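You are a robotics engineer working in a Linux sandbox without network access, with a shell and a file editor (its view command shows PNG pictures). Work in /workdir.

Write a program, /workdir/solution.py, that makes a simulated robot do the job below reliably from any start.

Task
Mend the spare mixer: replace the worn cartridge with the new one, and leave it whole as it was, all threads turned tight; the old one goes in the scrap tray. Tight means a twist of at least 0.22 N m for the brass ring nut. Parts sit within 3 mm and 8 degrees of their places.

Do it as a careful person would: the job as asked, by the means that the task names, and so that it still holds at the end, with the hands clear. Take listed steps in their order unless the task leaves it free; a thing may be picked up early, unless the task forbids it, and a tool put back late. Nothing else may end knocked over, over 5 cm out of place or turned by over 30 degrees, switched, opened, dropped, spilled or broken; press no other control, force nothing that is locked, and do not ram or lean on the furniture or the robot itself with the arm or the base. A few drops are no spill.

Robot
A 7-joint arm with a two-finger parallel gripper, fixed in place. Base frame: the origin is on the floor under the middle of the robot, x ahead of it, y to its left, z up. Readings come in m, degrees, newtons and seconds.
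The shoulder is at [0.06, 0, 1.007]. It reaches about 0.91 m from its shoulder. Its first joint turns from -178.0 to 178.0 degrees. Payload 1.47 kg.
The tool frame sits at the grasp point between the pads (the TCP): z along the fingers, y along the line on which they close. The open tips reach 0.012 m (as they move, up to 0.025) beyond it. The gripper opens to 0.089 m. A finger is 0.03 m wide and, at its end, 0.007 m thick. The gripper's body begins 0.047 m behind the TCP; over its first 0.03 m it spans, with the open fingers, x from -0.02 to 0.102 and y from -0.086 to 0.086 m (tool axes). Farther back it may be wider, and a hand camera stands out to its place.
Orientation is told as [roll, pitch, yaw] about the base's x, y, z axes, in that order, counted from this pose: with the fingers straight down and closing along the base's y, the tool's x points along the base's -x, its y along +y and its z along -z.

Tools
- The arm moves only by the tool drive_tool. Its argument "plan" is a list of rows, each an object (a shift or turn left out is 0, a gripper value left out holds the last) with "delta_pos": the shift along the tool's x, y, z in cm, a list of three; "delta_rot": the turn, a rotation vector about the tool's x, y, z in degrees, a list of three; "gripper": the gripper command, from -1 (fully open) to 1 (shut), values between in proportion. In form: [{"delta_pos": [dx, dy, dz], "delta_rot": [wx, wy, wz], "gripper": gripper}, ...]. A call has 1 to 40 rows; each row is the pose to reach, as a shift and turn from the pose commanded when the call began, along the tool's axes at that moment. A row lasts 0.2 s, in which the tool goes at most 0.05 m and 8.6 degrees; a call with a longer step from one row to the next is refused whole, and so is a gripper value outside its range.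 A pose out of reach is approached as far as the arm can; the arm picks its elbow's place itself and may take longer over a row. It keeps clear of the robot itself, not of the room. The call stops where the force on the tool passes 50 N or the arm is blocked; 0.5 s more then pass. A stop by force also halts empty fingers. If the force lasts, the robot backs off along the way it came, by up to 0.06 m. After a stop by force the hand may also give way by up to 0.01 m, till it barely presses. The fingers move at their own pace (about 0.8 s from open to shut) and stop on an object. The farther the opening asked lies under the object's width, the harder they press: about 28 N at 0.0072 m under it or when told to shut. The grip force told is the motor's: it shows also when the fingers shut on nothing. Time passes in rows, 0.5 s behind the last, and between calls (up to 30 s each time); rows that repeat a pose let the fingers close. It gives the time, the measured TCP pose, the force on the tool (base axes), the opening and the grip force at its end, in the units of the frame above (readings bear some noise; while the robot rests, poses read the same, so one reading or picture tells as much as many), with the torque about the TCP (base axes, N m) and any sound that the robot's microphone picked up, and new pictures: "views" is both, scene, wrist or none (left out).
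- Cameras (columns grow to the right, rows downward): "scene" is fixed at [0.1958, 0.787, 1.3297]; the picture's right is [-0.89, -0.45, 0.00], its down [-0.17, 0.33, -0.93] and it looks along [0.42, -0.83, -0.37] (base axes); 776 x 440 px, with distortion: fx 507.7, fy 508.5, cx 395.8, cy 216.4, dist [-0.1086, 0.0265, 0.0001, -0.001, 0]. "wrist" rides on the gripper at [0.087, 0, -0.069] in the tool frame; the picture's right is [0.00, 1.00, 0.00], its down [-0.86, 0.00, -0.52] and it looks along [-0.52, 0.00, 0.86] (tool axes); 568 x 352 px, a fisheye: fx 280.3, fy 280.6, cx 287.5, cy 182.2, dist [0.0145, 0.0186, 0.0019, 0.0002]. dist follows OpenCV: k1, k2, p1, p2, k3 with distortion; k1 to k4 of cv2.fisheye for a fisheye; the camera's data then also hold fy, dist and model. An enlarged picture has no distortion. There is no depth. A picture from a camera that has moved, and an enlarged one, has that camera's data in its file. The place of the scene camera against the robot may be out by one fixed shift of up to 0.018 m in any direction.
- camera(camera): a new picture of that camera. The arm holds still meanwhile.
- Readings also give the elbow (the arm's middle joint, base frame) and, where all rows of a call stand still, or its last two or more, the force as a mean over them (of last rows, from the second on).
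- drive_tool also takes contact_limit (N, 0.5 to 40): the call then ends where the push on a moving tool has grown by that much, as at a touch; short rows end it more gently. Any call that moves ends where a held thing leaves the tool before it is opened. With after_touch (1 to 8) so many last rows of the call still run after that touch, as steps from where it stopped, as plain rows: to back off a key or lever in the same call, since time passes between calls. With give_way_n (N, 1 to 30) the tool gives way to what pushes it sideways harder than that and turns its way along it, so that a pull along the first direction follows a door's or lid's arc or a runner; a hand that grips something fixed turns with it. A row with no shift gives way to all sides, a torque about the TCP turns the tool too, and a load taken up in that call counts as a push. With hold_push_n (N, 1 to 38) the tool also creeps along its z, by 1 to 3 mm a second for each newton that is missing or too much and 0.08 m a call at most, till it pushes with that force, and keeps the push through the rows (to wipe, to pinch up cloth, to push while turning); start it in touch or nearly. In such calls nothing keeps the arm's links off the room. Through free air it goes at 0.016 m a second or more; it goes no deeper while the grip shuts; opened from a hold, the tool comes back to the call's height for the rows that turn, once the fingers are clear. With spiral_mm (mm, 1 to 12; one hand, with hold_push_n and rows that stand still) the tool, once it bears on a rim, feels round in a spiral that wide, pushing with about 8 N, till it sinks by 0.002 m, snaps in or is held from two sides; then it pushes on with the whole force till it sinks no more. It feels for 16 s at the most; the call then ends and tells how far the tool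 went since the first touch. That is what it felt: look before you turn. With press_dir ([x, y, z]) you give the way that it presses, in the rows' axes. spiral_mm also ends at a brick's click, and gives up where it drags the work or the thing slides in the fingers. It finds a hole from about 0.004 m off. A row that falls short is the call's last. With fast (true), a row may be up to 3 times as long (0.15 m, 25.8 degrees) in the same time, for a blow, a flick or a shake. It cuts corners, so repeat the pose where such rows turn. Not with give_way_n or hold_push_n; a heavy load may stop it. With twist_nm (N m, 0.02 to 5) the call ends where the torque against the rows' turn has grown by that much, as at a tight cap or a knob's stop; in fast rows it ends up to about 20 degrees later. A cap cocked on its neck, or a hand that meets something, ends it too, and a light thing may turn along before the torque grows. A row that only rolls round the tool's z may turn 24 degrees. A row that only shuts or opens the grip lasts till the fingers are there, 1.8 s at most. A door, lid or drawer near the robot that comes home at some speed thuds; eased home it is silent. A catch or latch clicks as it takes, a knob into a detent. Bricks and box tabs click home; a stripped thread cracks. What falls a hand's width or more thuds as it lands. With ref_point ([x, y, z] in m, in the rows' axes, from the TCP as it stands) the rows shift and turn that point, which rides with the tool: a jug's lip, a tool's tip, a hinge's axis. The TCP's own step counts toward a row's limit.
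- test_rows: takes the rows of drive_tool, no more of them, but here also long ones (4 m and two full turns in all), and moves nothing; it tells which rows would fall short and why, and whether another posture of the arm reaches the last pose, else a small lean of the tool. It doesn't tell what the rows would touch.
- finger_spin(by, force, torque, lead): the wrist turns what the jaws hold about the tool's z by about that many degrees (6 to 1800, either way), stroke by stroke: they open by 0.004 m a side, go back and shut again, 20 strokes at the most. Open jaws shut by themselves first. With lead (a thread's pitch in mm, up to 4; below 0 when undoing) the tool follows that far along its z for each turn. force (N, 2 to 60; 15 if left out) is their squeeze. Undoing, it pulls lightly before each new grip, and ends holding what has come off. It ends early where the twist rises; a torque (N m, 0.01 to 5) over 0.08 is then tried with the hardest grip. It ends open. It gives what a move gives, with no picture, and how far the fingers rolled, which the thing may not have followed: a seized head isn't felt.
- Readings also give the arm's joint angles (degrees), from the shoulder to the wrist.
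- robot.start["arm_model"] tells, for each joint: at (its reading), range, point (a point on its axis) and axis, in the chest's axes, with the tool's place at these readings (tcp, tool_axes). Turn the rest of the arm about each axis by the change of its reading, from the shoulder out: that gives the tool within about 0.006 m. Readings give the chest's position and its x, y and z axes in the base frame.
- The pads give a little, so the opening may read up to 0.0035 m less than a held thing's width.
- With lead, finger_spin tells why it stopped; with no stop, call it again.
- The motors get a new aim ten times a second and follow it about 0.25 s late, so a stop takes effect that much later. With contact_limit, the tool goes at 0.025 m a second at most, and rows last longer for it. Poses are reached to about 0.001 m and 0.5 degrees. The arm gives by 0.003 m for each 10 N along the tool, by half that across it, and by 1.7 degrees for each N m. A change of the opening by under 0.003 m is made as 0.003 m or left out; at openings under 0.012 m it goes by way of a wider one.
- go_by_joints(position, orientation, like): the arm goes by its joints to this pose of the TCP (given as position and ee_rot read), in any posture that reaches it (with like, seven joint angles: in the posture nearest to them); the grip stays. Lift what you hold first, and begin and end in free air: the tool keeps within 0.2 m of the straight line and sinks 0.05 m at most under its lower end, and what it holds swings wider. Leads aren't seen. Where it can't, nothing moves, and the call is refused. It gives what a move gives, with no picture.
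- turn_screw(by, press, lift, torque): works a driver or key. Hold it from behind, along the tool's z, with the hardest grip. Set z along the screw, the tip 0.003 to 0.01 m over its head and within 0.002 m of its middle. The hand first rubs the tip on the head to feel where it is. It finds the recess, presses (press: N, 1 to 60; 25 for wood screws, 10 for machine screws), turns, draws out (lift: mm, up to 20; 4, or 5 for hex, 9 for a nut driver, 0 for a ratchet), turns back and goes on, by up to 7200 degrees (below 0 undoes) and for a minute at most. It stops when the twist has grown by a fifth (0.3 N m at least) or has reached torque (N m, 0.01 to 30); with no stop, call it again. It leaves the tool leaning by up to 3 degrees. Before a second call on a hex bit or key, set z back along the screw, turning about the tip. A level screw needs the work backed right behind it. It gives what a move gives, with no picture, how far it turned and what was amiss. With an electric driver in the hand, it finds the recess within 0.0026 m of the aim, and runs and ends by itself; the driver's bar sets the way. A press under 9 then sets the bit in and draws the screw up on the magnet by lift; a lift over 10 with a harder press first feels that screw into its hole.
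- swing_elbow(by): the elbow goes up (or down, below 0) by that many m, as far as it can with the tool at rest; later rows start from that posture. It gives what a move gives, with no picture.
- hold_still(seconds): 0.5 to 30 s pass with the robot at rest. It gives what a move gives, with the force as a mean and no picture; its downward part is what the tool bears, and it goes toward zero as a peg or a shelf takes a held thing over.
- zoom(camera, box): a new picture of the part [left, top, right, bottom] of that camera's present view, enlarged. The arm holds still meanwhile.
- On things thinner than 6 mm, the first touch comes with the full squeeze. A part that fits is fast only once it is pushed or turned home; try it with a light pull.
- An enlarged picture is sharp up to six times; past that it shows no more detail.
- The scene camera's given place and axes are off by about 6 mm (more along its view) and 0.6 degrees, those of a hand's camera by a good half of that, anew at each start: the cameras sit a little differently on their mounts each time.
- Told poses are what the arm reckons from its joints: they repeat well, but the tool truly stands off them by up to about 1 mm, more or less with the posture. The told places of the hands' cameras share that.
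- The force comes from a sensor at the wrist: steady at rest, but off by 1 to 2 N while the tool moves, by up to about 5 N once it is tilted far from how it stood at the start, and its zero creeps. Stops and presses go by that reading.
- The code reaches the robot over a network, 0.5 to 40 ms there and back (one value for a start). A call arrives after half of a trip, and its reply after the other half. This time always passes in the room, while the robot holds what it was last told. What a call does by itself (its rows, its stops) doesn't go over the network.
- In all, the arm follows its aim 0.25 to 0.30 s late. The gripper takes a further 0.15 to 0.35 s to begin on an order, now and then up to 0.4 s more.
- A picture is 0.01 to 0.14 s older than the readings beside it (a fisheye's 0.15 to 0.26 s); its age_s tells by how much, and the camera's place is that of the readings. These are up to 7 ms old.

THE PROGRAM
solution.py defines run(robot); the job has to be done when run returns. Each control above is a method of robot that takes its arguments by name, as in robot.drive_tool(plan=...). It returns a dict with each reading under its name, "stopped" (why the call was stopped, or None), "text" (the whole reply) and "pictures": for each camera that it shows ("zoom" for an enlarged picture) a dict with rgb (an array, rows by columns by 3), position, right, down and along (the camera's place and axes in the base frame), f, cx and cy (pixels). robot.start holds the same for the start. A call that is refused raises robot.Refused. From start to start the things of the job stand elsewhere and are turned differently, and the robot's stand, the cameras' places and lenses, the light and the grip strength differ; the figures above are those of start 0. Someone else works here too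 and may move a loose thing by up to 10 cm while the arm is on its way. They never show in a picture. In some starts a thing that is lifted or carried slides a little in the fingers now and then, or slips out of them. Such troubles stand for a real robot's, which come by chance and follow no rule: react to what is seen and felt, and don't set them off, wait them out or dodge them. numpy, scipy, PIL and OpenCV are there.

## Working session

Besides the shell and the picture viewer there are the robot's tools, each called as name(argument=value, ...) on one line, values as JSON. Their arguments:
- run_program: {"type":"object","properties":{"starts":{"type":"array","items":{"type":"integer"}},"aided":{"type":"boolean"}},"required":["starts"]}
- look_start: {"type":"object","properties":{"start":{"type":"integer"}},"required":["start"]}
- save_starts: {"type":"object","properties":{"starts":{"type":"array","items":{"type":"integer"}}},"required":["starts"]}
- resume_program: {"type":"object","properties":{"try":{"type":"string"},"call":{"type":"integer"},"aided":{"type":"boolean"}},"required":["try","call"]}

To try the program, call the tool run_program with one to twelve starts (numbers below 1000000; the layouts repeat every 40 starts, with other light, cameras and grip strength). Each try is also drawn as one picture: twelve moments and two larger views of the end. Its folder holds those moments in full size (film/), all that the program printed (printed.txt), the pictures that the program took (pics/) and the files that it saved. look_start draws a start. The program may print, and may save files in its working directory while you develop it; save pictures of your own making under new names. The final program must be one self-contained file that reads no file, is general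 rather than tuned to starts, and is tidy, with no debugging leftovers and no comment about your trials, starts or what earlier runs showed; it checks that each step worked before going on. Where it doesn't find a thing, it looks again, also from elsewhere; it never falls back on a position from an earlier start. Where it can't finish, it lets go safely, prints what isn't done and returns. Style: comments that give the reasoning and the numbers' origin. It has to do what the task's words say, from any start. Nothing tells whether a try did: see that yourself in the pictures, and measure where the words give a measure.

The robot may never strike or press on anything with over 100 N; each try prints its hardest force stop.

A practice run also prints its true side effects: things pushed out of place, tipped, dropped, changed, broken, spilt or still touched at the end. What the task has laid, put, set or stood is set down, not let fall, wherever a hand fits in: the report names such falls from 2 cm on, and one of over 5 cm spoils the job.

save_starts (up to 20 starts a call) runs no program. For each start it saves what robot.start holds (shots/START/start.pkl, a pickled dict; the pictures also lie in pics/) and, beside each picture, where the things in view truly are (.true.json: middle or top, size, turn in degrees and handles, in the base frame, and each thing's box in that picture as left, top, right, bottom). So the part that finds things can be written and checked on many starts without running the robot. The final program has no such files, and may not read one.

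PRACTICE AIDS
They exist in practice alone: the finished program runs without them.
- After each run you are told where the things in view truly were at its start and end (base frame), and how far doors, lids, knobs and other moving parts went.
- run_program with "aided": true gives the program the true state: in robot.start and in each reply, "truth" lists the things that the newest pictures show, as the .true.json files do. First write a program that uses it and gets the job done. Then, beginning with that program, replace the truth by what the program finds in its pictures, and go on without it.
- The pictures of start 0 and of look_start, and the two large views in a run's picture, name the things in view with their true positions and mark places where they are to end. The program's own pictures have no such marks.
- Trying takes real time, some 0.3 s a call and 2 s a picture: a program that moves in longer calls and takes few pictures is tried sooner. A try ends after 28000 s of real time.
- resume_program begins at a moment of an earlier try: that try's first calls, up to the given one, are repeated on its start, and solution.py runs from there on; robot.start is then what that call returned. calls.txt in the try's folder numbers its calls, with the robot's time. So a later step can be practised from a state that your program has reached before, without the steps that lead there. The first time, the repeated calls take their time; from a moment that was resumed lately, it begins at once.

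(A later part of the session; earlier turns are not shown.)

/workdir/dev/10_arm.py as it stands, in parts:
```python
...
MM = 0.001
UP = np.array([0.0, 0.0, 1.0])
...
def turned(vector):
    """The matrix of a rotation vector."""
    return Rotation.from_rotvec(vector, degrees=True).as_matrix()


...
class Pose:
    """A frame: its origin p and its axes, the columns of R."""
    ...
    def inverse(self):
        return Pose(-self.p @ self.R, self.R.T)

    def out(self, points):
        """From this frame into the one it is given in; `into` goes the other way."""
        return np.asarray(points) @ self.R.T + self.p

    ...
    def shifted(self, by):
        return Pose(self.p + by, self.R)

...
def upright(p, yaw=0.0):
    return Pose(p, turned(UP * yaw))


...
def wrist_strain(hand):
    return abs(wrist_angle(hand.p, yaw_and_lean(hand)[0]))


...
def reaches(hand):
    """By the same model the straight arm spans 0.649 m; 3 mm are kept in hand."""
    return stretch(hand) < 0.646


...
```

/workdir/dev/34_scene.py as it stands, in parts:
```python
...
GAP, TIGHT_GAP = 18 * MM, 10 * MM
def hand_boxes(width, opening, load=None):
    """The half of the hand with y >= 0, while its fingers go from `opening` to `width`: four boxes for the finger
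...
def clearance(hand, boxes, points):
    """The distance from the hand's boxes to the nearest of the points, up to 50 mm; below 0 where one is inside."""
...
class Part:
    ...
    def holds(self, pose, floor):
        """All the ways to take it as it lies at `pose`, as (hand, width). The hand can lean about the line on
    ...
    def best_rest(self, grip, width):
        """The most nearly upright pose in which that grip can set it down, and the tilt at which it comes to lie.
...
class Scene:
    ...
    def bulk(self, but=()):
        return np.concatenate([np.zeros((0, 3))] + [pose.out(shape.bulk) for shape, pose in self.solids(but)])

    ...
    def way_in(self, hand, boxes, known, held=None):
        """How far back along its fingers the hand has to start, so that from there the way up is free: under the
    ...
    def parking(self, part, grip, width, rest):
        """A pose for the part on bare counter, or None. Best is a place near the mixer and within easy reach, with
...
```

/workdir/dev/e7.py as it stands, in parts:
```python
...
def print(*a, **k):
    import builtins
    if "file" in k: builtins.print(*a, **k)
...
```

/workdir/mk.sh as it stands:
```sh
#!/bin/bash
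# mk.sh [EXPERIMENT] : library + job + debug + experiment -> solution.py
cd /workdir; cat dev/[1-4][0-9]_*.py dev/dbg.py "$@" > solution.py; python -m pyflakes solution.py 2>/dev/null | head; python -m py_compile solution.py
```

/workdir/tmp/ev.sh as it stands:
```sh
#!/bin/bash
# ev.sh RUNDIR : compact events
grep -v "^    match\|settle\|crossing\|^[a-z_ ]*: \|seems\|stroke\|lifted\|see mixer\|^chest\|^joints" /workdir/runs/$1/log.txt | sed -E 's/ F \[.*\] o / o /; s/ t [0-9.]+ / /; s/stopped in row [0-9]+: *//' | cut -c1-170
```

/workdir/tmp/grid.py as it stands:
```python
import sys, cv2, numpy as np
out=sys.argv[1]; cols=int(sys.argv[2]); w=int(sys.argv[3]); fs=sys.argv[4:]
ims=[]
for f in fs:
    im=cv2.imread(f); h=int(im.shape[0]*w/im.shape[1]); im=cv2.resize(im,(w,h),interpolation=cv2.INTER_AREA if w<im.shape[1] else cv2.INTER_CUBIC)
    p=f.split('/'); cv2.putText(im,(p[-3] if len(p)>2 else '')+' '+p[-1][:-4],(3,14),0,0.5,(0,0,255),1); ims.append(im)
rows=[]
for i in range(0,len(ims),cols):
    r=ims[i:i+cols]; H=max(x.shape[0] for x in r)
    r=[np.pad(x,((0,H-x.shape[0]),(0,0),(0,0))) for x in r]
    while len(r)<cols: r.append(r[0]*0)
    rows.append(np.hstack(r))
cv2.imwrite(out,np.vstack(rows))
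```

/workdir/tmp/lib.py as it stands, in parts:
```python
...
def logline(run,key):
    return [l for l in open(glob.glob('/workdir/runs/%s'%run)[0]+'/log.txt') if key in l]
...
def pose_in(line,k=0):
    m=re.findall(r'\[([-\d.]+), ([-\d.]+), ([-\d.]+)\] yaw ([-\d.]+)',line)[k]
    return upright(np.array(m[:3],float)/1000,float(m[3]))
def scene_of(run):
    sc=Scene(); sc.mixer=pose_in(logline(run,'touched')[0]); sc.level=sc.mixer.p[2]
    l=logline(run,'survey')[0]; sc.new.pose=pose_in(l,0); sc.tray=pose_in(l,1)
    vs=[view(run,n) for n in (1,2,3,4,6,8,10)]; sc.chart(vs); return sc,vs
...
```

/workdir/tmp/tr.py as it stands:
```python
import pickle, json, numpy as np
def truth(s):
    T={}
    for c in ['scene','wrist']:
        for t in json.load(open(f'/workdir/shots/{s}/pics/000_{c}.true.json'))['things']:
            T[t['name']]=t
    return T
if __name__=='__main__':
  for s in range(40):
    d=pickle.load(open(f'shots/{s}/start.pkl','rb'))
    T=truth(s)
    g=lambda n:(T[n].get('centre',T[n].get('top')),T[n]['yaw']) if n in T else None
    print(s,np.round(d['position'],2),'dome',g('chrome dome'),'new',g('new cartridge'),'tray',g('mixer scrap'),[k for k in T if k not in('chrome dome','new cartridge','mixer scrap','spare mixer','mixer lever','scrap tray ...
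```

```bash
cd /workdir; for s in 150 143 145; do echo == $s; tmp/ev.sh 055_start$s | sed -n '/handle tip/,$p'; done; ls runs/055_start150/*.jpg; python tmp/grid.py tmp/g.jpg 3 500 $(for s in 150 143 145; do ls runs/055_start$s/fit_*part0.jpg | head -1; done)
```

```text
== 150
handle tip [719.  -2. 941.]
   grip lever [498.8, -111.4, 1047.0] o 0.0417 27.3   J [-4, -5, -10, 109, -1, 76, 60]
FETCH
see lever [659.4, -0.7, 866.3] yaw 8.7 tilt 0.0 0.63
shift lever [-1.  0. 19.] 0.419 w 42 hand [651.7, -0.7, 897.0] yaw 0.0 tilt 150.0 in 0.03 to tilt 0 hand tilt 150
   grip lever [652.2, -0.8, 897.5] o 0.042 27.5   J [0, 13, 0, 126, 0, 11, 0]
aside [ -0. -60.   0.]
   set down lever, off by 0.2 [475.4, -355.0, 897.2] o 0.042 27.9 J [-23, 8, -21, 128, 48, 26, -74]
FETCH
see lever [482.9, -356.0, 866.3] yaw -0.2 tilt 0.0 0.71
   grip lever [482.5, -355.7, 892.8] o 0.0417 28.0   J [-21, 21, -22, 104, 9, 57, -46]
see held lever [-0.4 -0.   0.1] [ 0.  -0.2  0. ] 0.6
   set down lever, off by 0.3 [515.4, -377.6, 893.2] o 0.0417 27.9 J [-21, 29, -23, 93, 12, 60, -17]
== 143
handle tip [766.  53. 941.]
   grip lever [537.4, 22.7, 1046.9] o 0.0416 27.7   J [5, 0, -2, 104, 0, 76, 82]
FETCH
see lever [707.2, 52.6, 865.9] yaw 8.3 tilt 0.0 0.67
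shift lever [-0.  0. 17.] 0.042 w 42 hand [703.4, 54.0, 895.3] yaw -20.0 tilt 165.0 in 0.03 to tilt 0 hand tilt 165
   grip lever [703.8, 54.5, 895.5] o 0.0416 28.0   J [9, 28, -3, 95, -8, 44, 32]
aside [-40. -69.   0.]
   set down lever, off by 0.1 [524.3, -246.3, 895.1] o 0.0416 27.7 J [-14, 8, -16, 124, 17, 37, -44]
FETCH
see lever [528.1, -246.0, 865.9] yaw 28.9 tilt 0.0 0.73
   grip lever [527.9, -246.4, 891.9] o 0.0416 27.8   J [-17, 16, -12, 110, 4, 55, -59]
see held lever [ 0.3  0.  -0.3] [0.  0.1 0. ] 0.67
   set down lever, off by 0.3 [556.2, -230.0, 891.9] o 0.0416 27.9 J [-14, 19, -12, 106, 5, 56, 61]
== 145
handle tip [767.  52. 941.]
   grip lever [546.2, -36.6, 1046.6] o 0.0416 28.1   J [1, 2, -6, 102, 0, 76, -74]
FETCH
see lever [706.4, 51.8, 865.6] yaw 8.1 tilt 0.0 0.66
shift lever [-1. -0. 19.] 0.396 w 42 hand [699.2, 49.1, 896.3] yaw 20.0 tilt 150.0 in 0.03 to tilt 0 hand tilt 150
   grip lever [698.9, 49.4, 896.3] o 0.0419 28.0   J [-7, 22, 11, 112, 15, 18, -30]
aside [ -0. -60.   0.]
   set down lever, off by 0.6 [544.5, -274.0, 896.4] o 0.0419 27.2 J [-41, 18, 2, 110, 37, 54, -104]
FETCH
see lever [550.2, -268.9, 865.6] yaw 29.8 tilt 0.0 0.73
   grip lever [550.3, -269.1, 892.3] o 0.0416 27.9   J [-26, 21, -3, 102, 1, 57, -34]
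see held lever [ 0.2 -0.  -0. ] [ 0.1 -0.2 -0. ] 0.61
   set down lever, off by 0.1 [577.2, -251.9, 892.4] o 0.0416 27.1 J [-25, 24, -1, 98, 0, 58, -1]
runs/055_start150/fit_011_calib0.jpg
runs/055_start150/fit_013_mixer0.jpg
runs/055_start150/fit_014_part0.jpg
runs/055_start150/fit_015_part0.jpg
runs/055_start150/fit_017_mixer0.jpg
runs/055_start150/fit_018_held0.jpg
runs/055_start150/map_011.jpg
```

View /workdir/runs/055_start150/film.png

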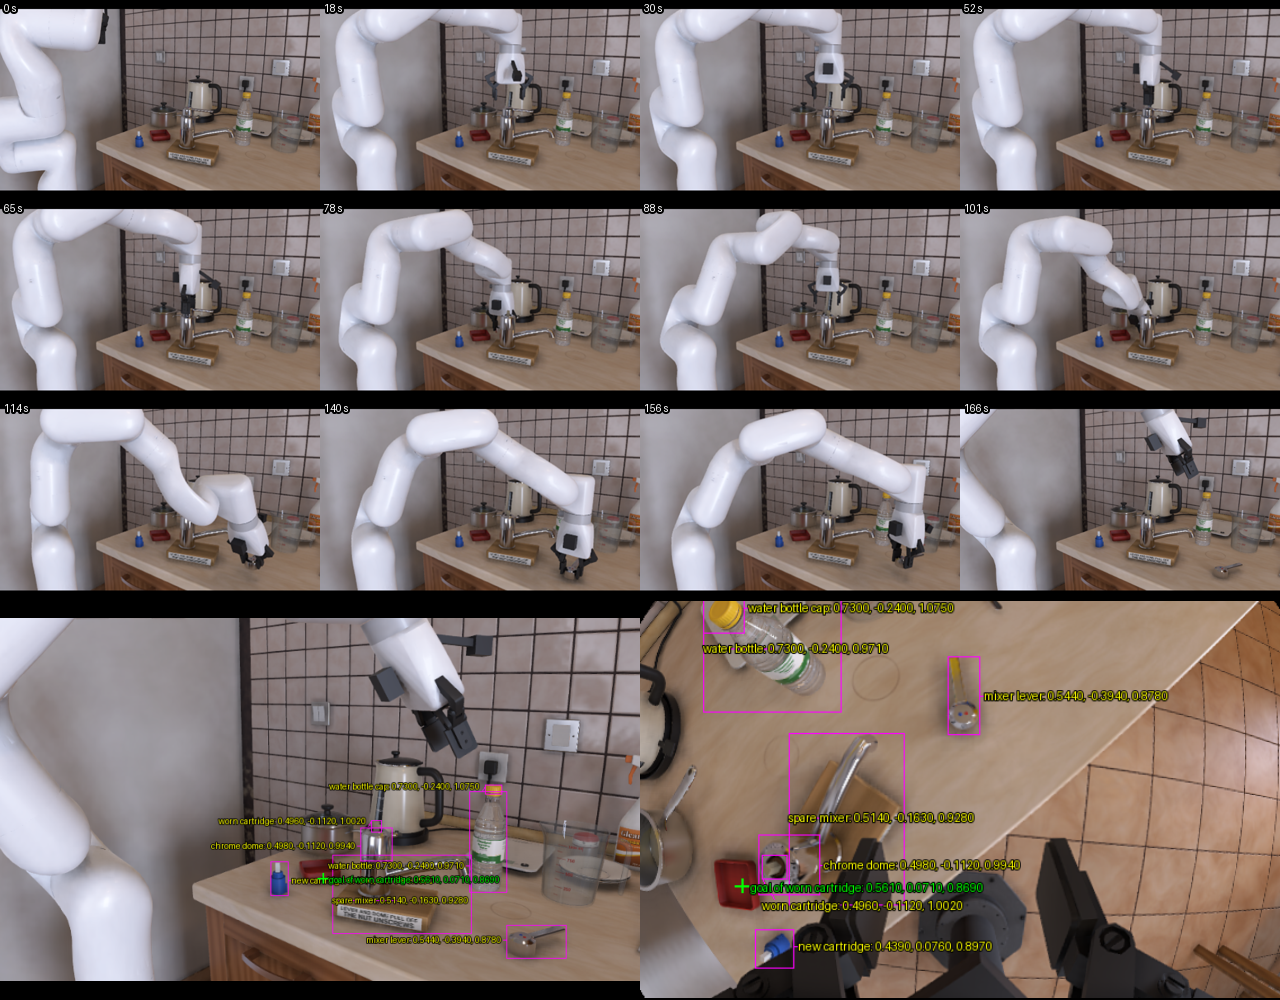

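```bash
cd /workdir; ./mk.sh
```

```text
(no output)
```

run_program(starts=[154,155,156,157,158,159,160,161,162,163,165,166])

```text
start 154: the program ran to its end; ended at 595 s after 350 calls; force stops 0; side effects: none; picture: runs/056_start154/film.png
truly, at the start (base frame, m): spare mixer middle [0.612, -0.164, 0.928], turned -103.0 degrees; new cartridge middle [0.514, 0.111, 0.897], turned -77.0 degrees; chrome dome middle [0.624, -0.111, 0.994], turned -103.0 degrees; mixer lever middle [0.617, -0.144, 1.032], turned -103.0 degrees; mixer scrap top [0.661, 0.066, 0.869], turned 61.0 degrees; scrap tray middle [0.661, 0.066, 0.876], turned 61.0 degrees
truly, at the end (base frame, m): spare mixer middle [0.612, -0.164, 0.928], turned -103.0 degrees; chrome dome middle [0.624, -0.111, 0.994], turned -104.0 degrees; mixer lever middle [0.617, -0.144, 1.032], turned -103.0 degrees; worn cartridge middle [0.66, 0.067, 0.901], turned -140.0 degrees; mixer scrap top [0.661, 0.066, 0.869], turned 61.0 degrees; scrap tray middle [0.661, 0.066, 0.876], turned 61.0 degrees; milk pan lid middle [0.82, 0.176, 0.957], turned -90.0 degrees
truly, parts that move: kettle switch turns from 0 (shut) to 14 (open) degrees: 0 at the start, 0 to 0 on the way, 0 at the end; kettle lid turns from 0 (shut) to 82 (open) degrees: -0 at the start, -0 to -0 on the way, -0 at the end; kitchen scale tare button slides from 0 (shut) to 2 (open) mm: -0 at the start, -0 to -0 on the way, -0 at the end
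Done.

start 155: the program ran to its end; ended at 659 s after 377 calls; force stops 0; side effects: none; picture: runs/056_start155/film.png
truly, at the start (base frame, m): spare mixer middle [0.666, -0.151, 0.928], turned -101.0 degrees; new cartridge middle [0.589, 0.206, 0.897], turned -150.0 degrees; chrome dome middle [0.677, -0.098, 0.994], turned -101.0 degrees; mixer lever middle [0.67, -0.131, 1.032], turned -101.0 degrees; mixer scrap top [0.688, 0.099, 0.869], turned -109.0 degrees
truly, at the end (base frame, m): spare mixer middle [0.666, -0.151, 0.928], turned -101.0 degrees; chrome dome middle [0.677, -0.098, 0.994], turned 40.0 degrees; mixer lever middle [0.67, -0.131, 1.032], turned -101.0 degrees; worn cartridge middle [0.686, 0.099, 0.901], turned -120.0 degrees; mixer scrap top [0.688, 0.099, 0.869], turned -109.0 degrees; scrap tray middle [0.688, 0.099, 0.876], turned -109.0 degrees
truly, parts that move: kettle switch turns from 0 (shut) to 14 (open) degrees: 0 at the start, 0 to 0 on the way, 0 at the end; kettle lid turns from 0 (shut) to 82 (open) degrees: -0 at the start, -0 to -0 on the way, -0 at the end; kitchen scale tare button slides from 0 (shut) to 2 (open) mm: -0 at the start, -0 to -0 on the way, -0 at the end; store cupboard door turns from 0 (shut) to 100 (open) degrees: 0 at the start, 0 to 0 on the way, 0 at the end
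putting on the dome: the dome does not stand where it did
Done.

start 156: the program ran to its end; ended at 609 s after 357 calls; force stops 0; side effects: none; picture: runs/056_start156/film.png
truly, at the start (base frame, m): spare mixer middle [0.635, 0.012, 0.928], turned -77.0 degrees; new cartridge middle [0.512, 0.054, 0.897], turned -177.0 degrees; chrome dome middle [0.623, 0.065, 0.994], turned -77.0 degrees; mixer lever middle [0.631, 0.032, 1.032], turned -77.0 degrees; mixer scrap top [0.64, 0.25, 0.869], turned -90.0 degrees
truly, at the end (base frame, m): spare mixer middle [0.635, 0.012, 0.928], turned -77.0 degrees; chrome dome middle [0.623, 0.065, 0.994], turned -76.0 degrees; mixer lever middle [0.631, 0.032, 1.032], turned -77.0 degrees; worn cartridge middle [0.64, 0.249, 0.901], turned -20.0 degrees; mixer scrap top [0.64, 0.25, 0.869], turned -90.0 degrees; scrap tray middle [0.64, 0.25, 0.876], turned -90.0 degrees
truly, parts that move: kettle switch turns from 0 (shut) to 14 (open) degrees: 0 at the start, 0 to 0 on the way, 0 at the end; kettle lid turns from 0 (shut) to 82 (open) degrees: -0 at the start, -0 to -0 on the way, -0 at the end; store cupboard door turns from 0 (shut) to 100 (open) degrees: 0 at the start, 0 to 0 on the way, 0 at the end; kitchen scale tare button slides from 0 (shut) to 2 (open) mm: -0 at the start, -0 to -0 on the way, -0 at the end
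Done.

start 157: the program ran to its end; ended at 608 s after 363 calls; force stops 0; side effects: none; picture: runs/056_start157/film.png
truly, at the start (base frame, m): spare mixer middle [0.591, -0.071, 0.928], turned -89.0 degrees; new cartridge middle [0.578, 0.149, 0.897], turned -171.0 degrees; chrome dome middle [0.591, -0.017, 0.994], turned -89.0 degrees; mixer lever middle [0.591, -0.051, 1.032], turned -89.0 degrees; mixer scrap top [0.509, 0.271, 0.869], turned 60.0 degrees
truly, at the end (base frame, m): spare mixer middle [0.591, -0.071, 0.928], turned -90.0 degrees; chrome dome middle [0.591, -0.017, 0.994], turned -90.0 degrees; mixer lever middle [0.591, -0.05, 1.032], turned -90.0 degrees; worn cartridge middle [0.507, 0.269, 0.901], turned -60.0 degrees; mixer scrap top [0.509, 0.271, 0.869], turned 60.0 degrees; scrap tray middle [0.509, 0.271, 0.876], turned 60.0 degrees
truly, parts that move: kettle switch turns from 0 (shut) to 14 (open) degrees: 0 at the start, 0 to 0 on the way, 0 at the end; kitchen scale tare button slides from 0 (shut) to 2 (open) mm: -0 at the start, -0 to -0 on the way, -0 at the end; kettle lid turns from 0 (shut) to 82 (open) degrees: -0 at the start, -0 to -0 on the way, -0 at the end
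Done.

start 158: the program ran to its end; ended at 1084 s after 470 calls; force stops 0; side effects: none; picture: runs/056_start158/film.png
truly, at the start (base frame, m): spare mixer middle [0.62, -0.038, 0.928], turned -89.0 degrees; new cartridge middle [0.529, 0.141, 0.897], turned 175.0 degrees; chrome dome middle [0.618, 0.016, 0.994], turned -89.0 degrees; mixer lever middle [0.619, -0.018, 1.032], turned -89.0 degrees; mixer scrap top [0.628, 0.176, 0.869], turned 162.0 degrees
truly, at the end (base frame, m): spare mixer middle [0.619, -0.038, 0.928], turned -89.0 degrees; new cartridge middle [0.616, 0.016, 1.002], turned -89.0 degrees; chrome dome middle [0.618, 0.016, 0.994], turned -84.0 degrees; mixer lever middle [0.622, -0.149, 0.878], turned -112.0 degrees; worn cartridge middle [0.625, 0.176, 0.901], turned -100.0 degrees; mixer scrap top [0.628, 0.176, 0.869], turned 162.0 degrees; water bottle cap middle [0.83, -0.14, 1.075], turned -90.0 degrees; water bottle middle [0.83, -0.14, 0.971], turned -90.0 degrees
truly, parts that move: kettle switch turns from 0 (shut) to 14 (open) degrees: 0 at the start, 0 to 0 on the way, 0 at the end; kettle lid turns from 0 (shut) to 82 (open) degrees: -0 at the start, -0 to -0 on the way, -0 at the end; kitchen scale tare button slides from 0 (shut) to 2 (open) mm: -0 at the start, -0 to -0 on the way, -0 at the end
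putting on the lever: it left the fingers
Not done, stuck at finding the lever: the lever is not fast on the mixer.

start 159: the program ran to its end; ended at 587 s after 355 calls; force stops 0; side effects: none; picture: runs/056_start159/film.png
truly, at the start (base frame, m): spare mixer middle [0.643, 0.008, 0.928], turned -103.0 degrees; new cartridge middle [0.594, 0.23, 0.897], turned 63.0 degrees; chrome dome middle [0.655, 0.06, 0.994], turned -103.0 degrees; mixer lever middle [0.647, 0.028, 1.032], turned -103.0 degrees; mixer scrap top [0.692, 0.207, 0.869], turned 112.0 degrees
truly, at the end (base frame, m): spare mixer middle [0.643, 0.008, 0.928], turned -103.0 degrees; chrome dome middle [0.655, 0.06, 0.994], turned -103.0 degrees; mixer lever middle [0.648, 0.028, 1.032], turned -103.0 degrees; worn cartridge middle [0.691, 0.207, 0.901], turned -120.0 degrees; mixer scrap top [0.692, 0.207, 0.869], turned 112.0 degrees; scrap tray middle [0.692, 0.207, 0.876], turned 112.0 degrees
truly, parts that move: kettle switch turns from 0 (shut) to 14 (open) degrees: 0 at the start, 0 to 0 on the way, 0 at the end; kettle lid turns from 0 (shut) to 82 (open) degrees: -0 at the start, -0 to -0 on the way, -0 at the end; kitchen scale tare button slides from 0 (shut) to 2 (open) mm: -0 at the start, -0 to -0 on the way, -0 at the end
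Done.

start 160: the program ran to its end; ended at 630 s after 387 calls; force stops 0; side effects: none; picture: runs/056_start160/film.png
truly, at the start (base frame, m): spare mixer middle [0.628, 0.064, 0.928], turned -145.0 degrees; new cartridge middle [0.543, 0.258, 0.897], turned 66.0 degrees; chrome dome middle [0.672, 0.095, 0.994], turned -145.0 degrees; mixer lever middle [0.644, 0.076, 1.032], turned -145.0 degrees; mixer scrap top [0.639, 0.318, 0.869], turned -32.0 degrees; scrap tray middle [0.639, 0.318, 0.876], turned -32.0 degrees
truly, at the end (base frame, m): spare mixer middle [0.627, 0.064, 0.928], turned -146.0 degrees; chrome dome middle [0.672, 0.095, 0.994], turned -143.0 degrees; mixer lever middle [0.644, 0.076, 1.032], turned -145.0 degrees; worn cartridge middle [0.638, 0.318, 0.901], turned -160.0 degrees; mixer scrap top [0.639, 0.318, 0.869], turned -32.0 degrees; scrap tray middle [0.639, 0.318, 0.876], turned -32.0 degrees
truly, parts that move: kettle switch turns from 0 (shut) to 14 (open) degrees: 0 at the start, 0 to 0 on the way, 0 at the end; kettle lid turns from 0 (shut) to 82 (open) degrees: -0 at the start, -0 to -0 on the way, -0 at the end; kitchen scale tare button slides from 0 (shut) to 2 (open) mm: -0 at the start, -0 to -0 on the way, -0 at the end; dishwasher power button slides from 0 (shut) to 2 (open) mm: -0 at the start, -0 to -0 on the way, -0 at the end; dishwasher program dial turns from 0 (shut) to 240 (open) degrees: 0 at the start, 0 to 0 on the way, 0 at the end; store cupboard door turns from 0 (shut) to 100 (open) degrees: 0 at the start, 0 to 0 on the way, 0 at the end
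Done.

start 161: the program ran to its end; ended at 606 s after 351 calls; force stops 0; side effects: none; picture: runs/056_start161/film.png
truly, at the start (base frame, m): spare mixer middle [0.69, 0.007, 0.928], turned -77.0 degrees; new cartridge middle [0.555, 0.206, 0.897], turned -58.0 degrees; chrome dome middle [0.677, 0.06, 0.994], turned -77.0 degrees; mixer lever middle [0.685, 0.027, 1.032], turned -77.0 degrees; mixer scrap top [0.69, 0.3, 0.869], turned -90.0 degrees
truly, at the end (base frame, m): spare mixer middle [0.689, 0.007, 0.928], turned -77.0 degrees; chrome dome middle [0.677, 0.06, 0.994], turned -81.0 degrees; mixer lever middle [0.685, 0.027, 1.032], turned -76.0 degrees; worn cartridge middle [0.691, 0.298, 0.901], turned -20.0 degrees; mixer scrap top [0.69, 0.3, 0.869], turned -90.0 degrees; scrap tray middle [0.69, 0.3, 0.876], turned -90.0 degrees
truly, parts that move: kettle switch turns from 0 (shut) to 14 (open) degrees: 0 at the start, 0 to 0 on the way, 0 at the end; kettle lid turns from 0 (shut) to 82 (open) degrees: -0 at the start, -0 to -0 on the way, -0 at the end; kitchen scale tare button slides from 0 (shut) to 2 (open) mm: -0 at the start, -0 to -0 on the way, -0 at the end; store cupboard door turns from 0 (shut) to 100 (open) degrees: 0 at the start, 0 to 0 on the way, 0 at the end
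Done.

start 162: the program ran to its end; ended at 598 s after 349 calls; force stops 0; side effects: none; picture: runs/056_start162/film.png
truly, at the start (base frame, m): spare mixer middle [0.574, -0.037, 0.928], turned -85.0 degrees; new cartridge middle [0.677, 0.15, 0.897], turned -176.0 degrees; chrome dome middle [0.569, 0.017, 0.994], turned -85.0 degrees; mixer lever middle [0.572, -0.017, 1.032], turned -85.0 degrees; mixer scrap top [0.64, 0.25, 0.869], turned -90.0 degrees
truly, at the end (base frame, m): spare mixer middle [0.574, -0.037, 0.928], turned -85.0 degrees; chrome dome middle [0.569, 0.017, 0.994], turned -86.0 degrees; mixer lever middle [0.572, -0.017, 1.032], turned -86.0 degrees; worn cartridge middle [0.64, 0.249, 0.901], turned -20.0 degrees; mixer scrap top [0.64, 0.25, 0.869], turned -90.0 degrees; scrap tray middle [0.64, 0.25, 0.876], turned -90.0 degrees; milk pan lid middle [0.82, 0.276, 0.957], turned -90.0 degrees
truly, parts that move: kettle switch turns from 0 (shut) to 14 (open) degrees: 0 at the start, 0 to 0 on the way, 0 at the end
Done.

start 163: the program ran to its end; ended at 709 s after 410 calls; force stops 0; side effects: none; picture: runs/056_start163/film.png
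truly, at the start (base frame, m): spare mixer middle [0.57, -0.161, 0.928], turned -122.0 degrees; new cartridge middle [0.499, 0.023, 0.897], turned 68.0 degrees; chrome dome middle [0.599, -0.115, 0.994], turned -122.0 degrees; mixer lever middle [0.581, -0.143, 1.032], turned -122.0 degrees; mixer scrap top [0.456, 0.141, 0.869], turned 168.0 degrees
truly, at the end (base frame, m): spare mixer middle [0.57, -0.161, 0.928], turned -122.0 degrees; chrome dome middle [0.599, -0.115, 0.994], turned 86.0 degrees; mixer lever middle [0.581, -0.143, 1.032], turned -123.0 degrees; worn cartridge middle [0.455, 0.141, 0.901], turned -80.0 degrees; mixer scrap top [0.456, 0.141, 0.869], turned 168.0 degrees; scrap tray middle [0.456, 0.141, 0.876], turned 168.0 degrees; milk pan lid middle [0.77, 0.176, 0.957], turned -90.0 degrees; milk pan middle [0.77, 0.11, 0.904], turned -90.0 degrees
truly, parts that move: kettle switch turns from 0 (shut) to 14 (open) degrees: 0 at the start, 0 to 0 on the way, 0 at the end; kitchen scale tare button slides from 0 (shut) to 2 (open) mm: -0 at the start, -0 to -0 on the way, -0 at the end; kettle lid turns from 0 (shut) to 82 (open) degrees: -0 at the start, -0 to -0 on the way, -0 at the end; store cupboard door turns from 0 (shut) to 100 (open) degrees: 0 at the start, 0 to 0 on the way, 0 at the end
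putting on the dome: the dome does not stand where it did
Done.

start 165: the program ran to its end; ended at 601 s after 353 calls; force stops 0; side effects: none; picture: runs/056_start165/film.png
truly, at the start (base frame, m): spare mixer middle [0.599, -0.043, 0.928], turned -77.0 degrees; new cartridge middle [0.454, 0.172, 0.897], turned 88.0 degrees; chrome dome middle [0.587, 0.01, 0.994], turned -77.0 degrees; mixer lever middle [0.595, -0.023, 1.032], turned -77.0 degrees; mixer scrap top [0.617, 0.163, 0.869], turned 29.0 degrees
truly, at the end (base frame, m): spare mixer middle [0.599, -0.043, 0.928], turned -77.0 degrees; chrome dome middle [0.587, 0.01, 0.994], turned -77.0 degrees; mixer lever middle [0.595, -0.022, 1.032], turned -76.0 degrees; worn cartridge middle [0.615, 0.163, 0.901], turned -140.0 degrees; mixer scrap top [0.617, 0.163, 0.869], turned 29.0 degrees; scrap tray middle [0.617, 0.163, 0.876], turned 29.0 degrees; milk pan lid middle [0.77, 0.276, 0.957], turned -90.0 degrees; water bottle cap middle [0.78, -0.14, 1.075], turned -90.0 degrees; milk pan middle [0.77, 0.21, 0.904], turned -90.0 degrees
truly, parts that move: kettle switch turns from 0 (shut) to 14 (open) degrees: 0 at the start, 0 to 0 on the way, 0 at the end; kettle lid turns from 0 (shut) to 82 (open) degrees: -0 at the start, -0 to -0 on the way, -0 at the end; kitchen scale tare button slides from 0 (shut) to 2 (open) mm: -0 at the start, -0 to -0 on the way, -0 at the end
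Done.

start 166: the program ran to its end; ended at 604 s after 357 calls; force stops 0; side effects: none; picture: runs/056_start166/film.png
truly, at the start (base frame, m): spare mixer middle [0.533, -0.094, 0.928], turned -110.0 degrees; new cartridge middle [0.425, 0.118, 0.897], turned 162.0 degrees; chrome dome middle [0.551, -0.043, 0.994], turned -110.0 degrees; mixer lever middle [0.54, -0.074, 1.032], turned -110.0 degrees; mixer scrap top [0.48, 0.245, 0.869], turned 38.0 degrees; water bottle cap middle [0.73, -0.14, 1.075], turned -90.0 degrees; water bottle middle [0.73, -0.14, 0.971], turned -90.0 degrees
truly, at the end (base frame, m): spare mixer middle [0.533, -0.094, 0.928], turned -110.0 degrees; chrome dome middle [0.551, -0.043, 0.994], turned -110.0 degrees; mixer lever middle [0.54, -0.074, 1.032], turned -109.0 degrees; worn cartridge middle [0.478, 0.245, 0.901], turned -60.0 degrees; mixer scrap top [0.48, 0.245, 0.869], turned 38.0 degrees; scrap tray middle [0.48, 0.245, 0.876], turned 38.0 degrees; milk pan lid middle [0.72, 0.276, 0.957], turned -90.0 degrees; milk pan middle [0.72, 0.21, 0.904], turned -90.0 degrees
truly, parts that move: kettle switch turns from 0 (shut) to 14 (open) degrees: 0 at the start, 0 to 0 on the way, 0 at the end; kitchen scale tare button slides from 0 (shut) to 2 (open) mm: -0 at the start, -0 to -0 on the way, -0 at the end; kettle lid turns from 0 (shut) to 82 (open) degrees: -0 at the start, -0 to -0 on the way, -0 at the end; store cupboard door turns from 0 (shut) to 100 (open) degrees: 0 at the start, 0 to 0 on the way, 0 at the end; dishwasher power button slides from 0 (shut) to 2 (open) mm: -0 at the start, -0 to -0 on the way, -0 at the end; dishwasher program dial turns from 0 (shut)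 to 240 (open) degrees: 0 at the start, 0 to 0 on the way, 0 at the end
Done.
```

```bash
cd /workdir; tmp/ev.sh 056_start158 | sed -n '/STEP putting on the lever/,$p' | head -60; ls runs/056_start158/*.jpg | tail -40 | xargs -n1 basename | tr '\n' ' '
```

```text
STEP putting on the lever 473.0
see lever [599.8, -251.1, 866.0] yaw 149.8 tilt 0.0 0.7
   grip lever [599.5, -251.5, 892.6] o 0.0418 27.5   J [-14, 28, -14, 92, 7, 60, 1]
   TROUBLE it left the fingers [607.2, -149.4, 1084.8] o 0.0007 2.2 thud J [-11, 19, -6, 73, 2, 88, -33]
STEP finding the lever 500.4
recognise lever [ 607. -149.  866.] False [603.8, -122.6, 890.7] yaw -128.2 tilt 179.5 0.7
second look [603.9, -122.8, 891.2] yaw 98.9 tilt 179.2 0.68
STEP standing up the lever 527.4
nudge lever [557.4, -126.7, 895.1] yaw 60.0 tilt 125.0 0.03 [19. -7.  0.]
   nudged [576.2, -133.6, 895.6] o 0.0 20.8   J [-23, 22, -12, 112, 64, 73, -132]
STEP finding the lever 564.3
recognise lever [599. -90. 894.] False [577.4, -25.7, 920.5] yaw -100.7 tilt 172.0 0.27
changed [[578.0, -152.0], [914.0, 235.0], [908.0, 175.0], [881.0, -362.0], [650.0, -122.0]]
recognise lever [ 578. -152.  866.] False [615.8, -125.7, 891.2] yaw -139.5 tilt 179.7 0.58
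second look [616.2, -125.6, 890.6] yaw -138.6 tilt 179.4 0.78
STEP standing up the lever 639.1
nudge lever [551.5, -149.5, 894.6] yaw 30.0 tilt 125.0 0.03 [ 56. -21.   0.]
   nudged [587.9, -162.8, 895.0] o 0.0 20.7 J [-24, 13, -6, 126, 85, 47, -127]
STEP finding the lever 680.4
recognise lever [ 591. -148.  866.] False [613.3, -122.8, 890.5] yaw -92.0 tilt 178.9 0.68
second look [613.4, -122.8, 891.5] yaw -92.1 tilt 178.6 0.68
STEP standing up the lever 708.2
nudge lever [562.7, -120.2, 895.3] yaw 30.0 tilt 125.0 0.03 [ 38. -14.   0.]
   nudged [579.4, -125.8, 895.5] o 0.0 22.2 J [-36, 9, 11, 132, 88, 41, -129]
STEP finding the lever 740.5
recognise lever [ 612. -156.  866.] False [623.7, -128.8, 890.6] yaw -98.0 tilt 179.1 0.72
second look [623.6, -128.8, 891.5] yaw -96.9 tilt 179.3 0.7
STEP standing up the lever 771.6
nudge lever [591.3, -163.7, 897.7] yaw -90.0 tilt 150.0 0.03 [ 56. -21.   0.]
   nudged [647.5, -183.8, 898.0] o 0.0 22.7   J [-32, 45, 7, 66, 22, 84, 59]
STEP finding the lever 818.4
recognise lever [ 619. -162.  866.] False [619.9, -124.6, 890.6] yaw -68.9 tilt 179.3 0.73
second look [619.7, -124.8, 891.1] yaw -68.8 tilt 178.8 0.7
STEP standing up the lever 846.3
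nudge lever [654.7, -159.9, 897.2] yaw -90.0 tilt 150.0 0.03 [-56. -21.   0.]
   nudged [599.0, -180.2, 896.9] o 0.0 20.7   J [-36, 34, 10, 84, 22, 77, 55]
STEP finding the lever 894.9
recognise lever [ 632. -156.  866.] False [628.4, -119.7, 891.0] yaw -115.7 tilt 179.3 0.68
second look [628.7, -119.7, 891.3] yaw -115.8 tilt 179.1 0.75
STEP standing up the lever 931.4
nudge lever [580.5, -140.6, 895.2] yaw 30.0 tilt 125.0 0.03 [19.  7.  0.]
   nudged [591.5, -137.0, 896.3] o 0.0 20.2 J [-28, 11, 2, 128, 87, 43, -127]
STEP finding the lever 961.2
recognise lever [ 614. -150.  866.] False [634.7, -118.8, 890.9] yaw -117.0 tilt 179.4 0.66
second look [634.9, -118.9, 890.9] yaw -116.9 tilt 179.0 0.74
STEP standing up the lever 988.4
nudge lever [581.8, -128.6, 894.8] yaw 30.0 tilt 125.0 0.03 [20.  0.  0.]
   nudged [588.8, -129.6, 894.5] o 0.0 18.5 J [-32, 10, 7, 129, 88, 41, -128]
STEP finding the lever 1016.1
recognise lever [ 620. -149.  866.] False [635.5, -119.2, 891.2] yaw -117.8 tilt 177.0 0.53
second look [636.1, -118.8, 890.9] yaw -117.5 tilt 179.4 0.73
STEP standing up the lever 1049.8
nudge lever [587.0, -136.8, 894.9] yaw -0.0 tilt 125.0 0.03 [ 46. -39.   0.]
   nudged [597.2, -147.1, 894.3] o 0.0 18.4 J [-37, 10, 22, 128, 135, 14, -148]
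fit_035_mixer0.jpg fit_036_held0.jpg fit_038_mixer0.jpg fit_039_part0.jpg fit_041_lost0.jpg fit_041_lost1.jpg fit_043_second0.jpg fit_043_second1.jpg fit_045_lost0.jpg fit_045_lost1.jpg fit_054_lost0.jpg fit_054_lost1.jpg fit_056_second0.jpg fit_056_second1.jpg fit_058_lost0.jpg fit_058_lost1.jpg fit_060_second0.jpg fit_060_second1.jpg fit_062_lost0.jpg fit_062_lost1.jpg fit_064_second0.jpg fit_064_second1.jpg fit_066_lost0.jpg fit_066_lost1.jpg fit_068_second0.jpg fit_068_second1.jpg fit_070_lost0.jpg fit_070_lost1.jpg fit_072_second0.jpg fit_072_second1.jpg fit_074_lost0.jpg fit_074_lost1.jpg fit_076_second0.jpg fit_076_second1.jpg fit_078_lost0.jpg fit_078_lost1.jpg fit_080_second0.jpg fit_080_second1.jpg map_011.jpg map_052.jpg 
```

```bash
cd /workdir/runs/056_start158; python ../../tmp/grid.py ../../tmp/g.jpg 3 480 fit_043_second0.jpg fit_043_second1.jpg fit_056_second0.jpg fit_060_second0.jpg fit_068_second0.jpg fit_072_second0.jpg fit_080_second0.jpg fit_080_second1.jpg map_052.jpg; cat /workdir/dev/22_parts.py
```

```text
# The parts, each with its origin in the middle of its foot. The mixer's frame has its origin on the counter under
# the column and x along the spout; the slot in its neck and the cartridge's rib both face -y.
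CARTRIDGE = Shape([[(0, 0), (14.4, 0), (15, 0.8), (15, 34), (10.5, 34), (10.5, 42.8), (9.3, 44.2), (0, 44.2)]],
                  boxes=[[-4.3, 4.3, -4.3, 4.3, 44, 63.6], [-2.8, 2.8, -18.1, -14.6, 0, 18]])
NUT = Shape([[(20, 0), (23, 0.6), (22.9, 29), (22.2, 30), (12, 30), (11.1, 29), (11.1, 26), (20, 26)]])
DOME = Shape([[(24.4, 0), (26.9, 0), (27, 38), (25, 43), (18.2, 47), (13.3, 47), (12.5, 46), (24.4, 41)]])
LEVER = Shape([[(0, 0), (21, 0.6), (21, 17), (20, 22), (13.2, 26), (0, 26)]],
              boxes=[[18, 88, -7, 7, 17.3, 23.2]], marks=[(0, 4, 26.2, 2.5), (0, -4, 26.2, 2.5)])  # handle, dots
BODY = Shape([[(0, 28), (30, 28), (30, 35), (26.9, 36), (26.9, 104), (26.1, 105), (18.9, 105), (18.9, 124.1),
               (18.3, 125.5), (16.3, 125.5), (15.6, 124.1), (15.6, 105), (0, 105)]],
             boxes=[[-59.5, 109, -59.6, 59.6, 0, 28]], cuts=[[-3.8, 3.8, -19, -15.5, 105, 125.5]],  # board, slot
             plain=[[20, 60, -11, 11, 60, 97], [60, 100, -11, 11, 74, 111], [100, 169, -11, 11, 87, 122]])  # spout
TRAY = Shape(boxes=[[-40, 40, -40, 40, 0, 22]], cuts=[[-37, 37, -37, 37, 4, 22]], spacing=3)
```

View /workdir/tmp/g.jpg

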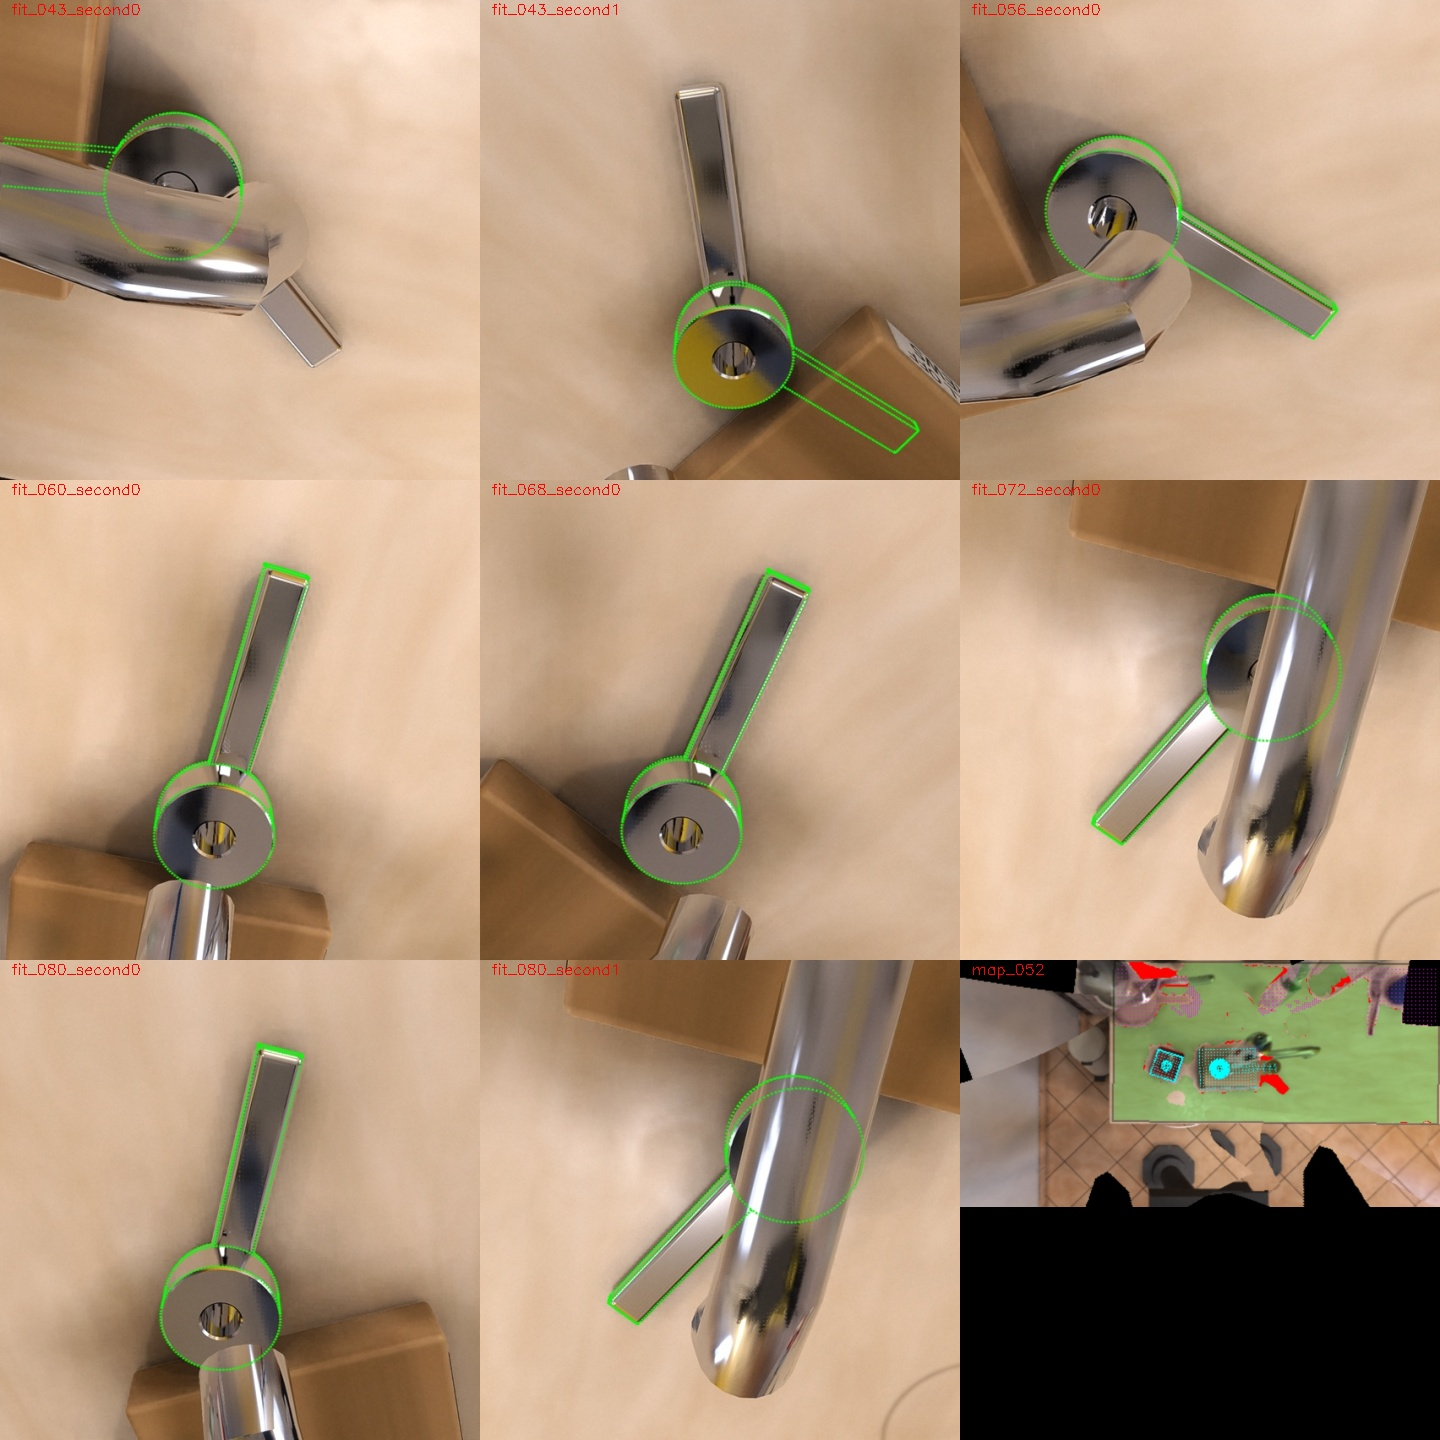

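```bash
cd /workdir; cat > tmp/d158.py <<'E'
from lib import *
import collections
sc,vs=scene_of('056_start158')
sc.mixer=pose_in(logline('056_start158','see mixer')[-1]); sc.stack=[sc.new,sc.nut,sc.dome]; sc.new.pose=None
sc.tray=pose_in(logline('056_start158','see tray')[-1])
part=sc.lever
for x,y,yaw in [(603.9,-122.8,-128),(616.2,-125.6,-138.6),(613.4,-122.8,-92),(619.7,-124.8,-68.8),(635,-119,-117)]:
    pose=upright([x/1000,y/1000,0.891],yaw)@Pose(np.zeros(3),turned([180,0,0]))
    part.pose=pose; known=sc.bulk([part]); c=collections.Counter()
    for hand,width in part.holds(pose,max(sc.level,pose.out(part.shape.bulk)[:,2].min())):
        w=round(width*1000)
        if not (reaches(hand) and reaches(hand.shifted(UP*0.03))): c[w,'reach']+=1; continue
        if wrist_strain(hand)>=150: c[w,'strain']+=1; continue
        boxes,grip=hand_boxes(width,width+TIGHT_GAP),pose.inverse()@hand
        if clearance(hand,boxes,known)<1.5*MM: c[w,'blocked']+=1; continue
        if not sc.way_in(hand,boxes,known): c[w,'no way for hand']+=1; continue
        if not sc.way_in(hand,boxes,known,(part,pose)): c[w,'no way for part']+=1; continue
        rest,tilt=part.best_rest(grip,width)
        if not rest: c[w,'no rest']+=1; continue
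        c[w,'ok',tilt,bool(sc.parking(part,grip,width,rest))]+=1
    print(x,y,yaw,dict(c))
E
python tmp/d158.py
```

```text
603.9 -122.8 -128 {(42, 'blocked'): 266, (42, 'strain'): 24, (42, 'reach'): 15, (14, 'blocked'): 4}
616.2 -125.6 -138.6 {(42, 'blocked'): 249, (42, 'reach'): 33, (42, 'strain'): 24, (14, 'blocked'): 4}
613.4 -122.8 -92 {(42, 'blocked'): 265, (42, 'reach'): 16, (42, 'strain'): 22, (14, 'blocked'): 4}
619.7 -124.8 -68.8 {(42, 'blocked'): 248, (42, 'reach'): 30, (42, 'strain'): 30, (14, 'blocked'): 4}
635 -119 -117 {(42, 'blocked'): 259, (42, 'reach'): 31, (42, 'strain'): 19, (14, 'blocked'): 4}
```

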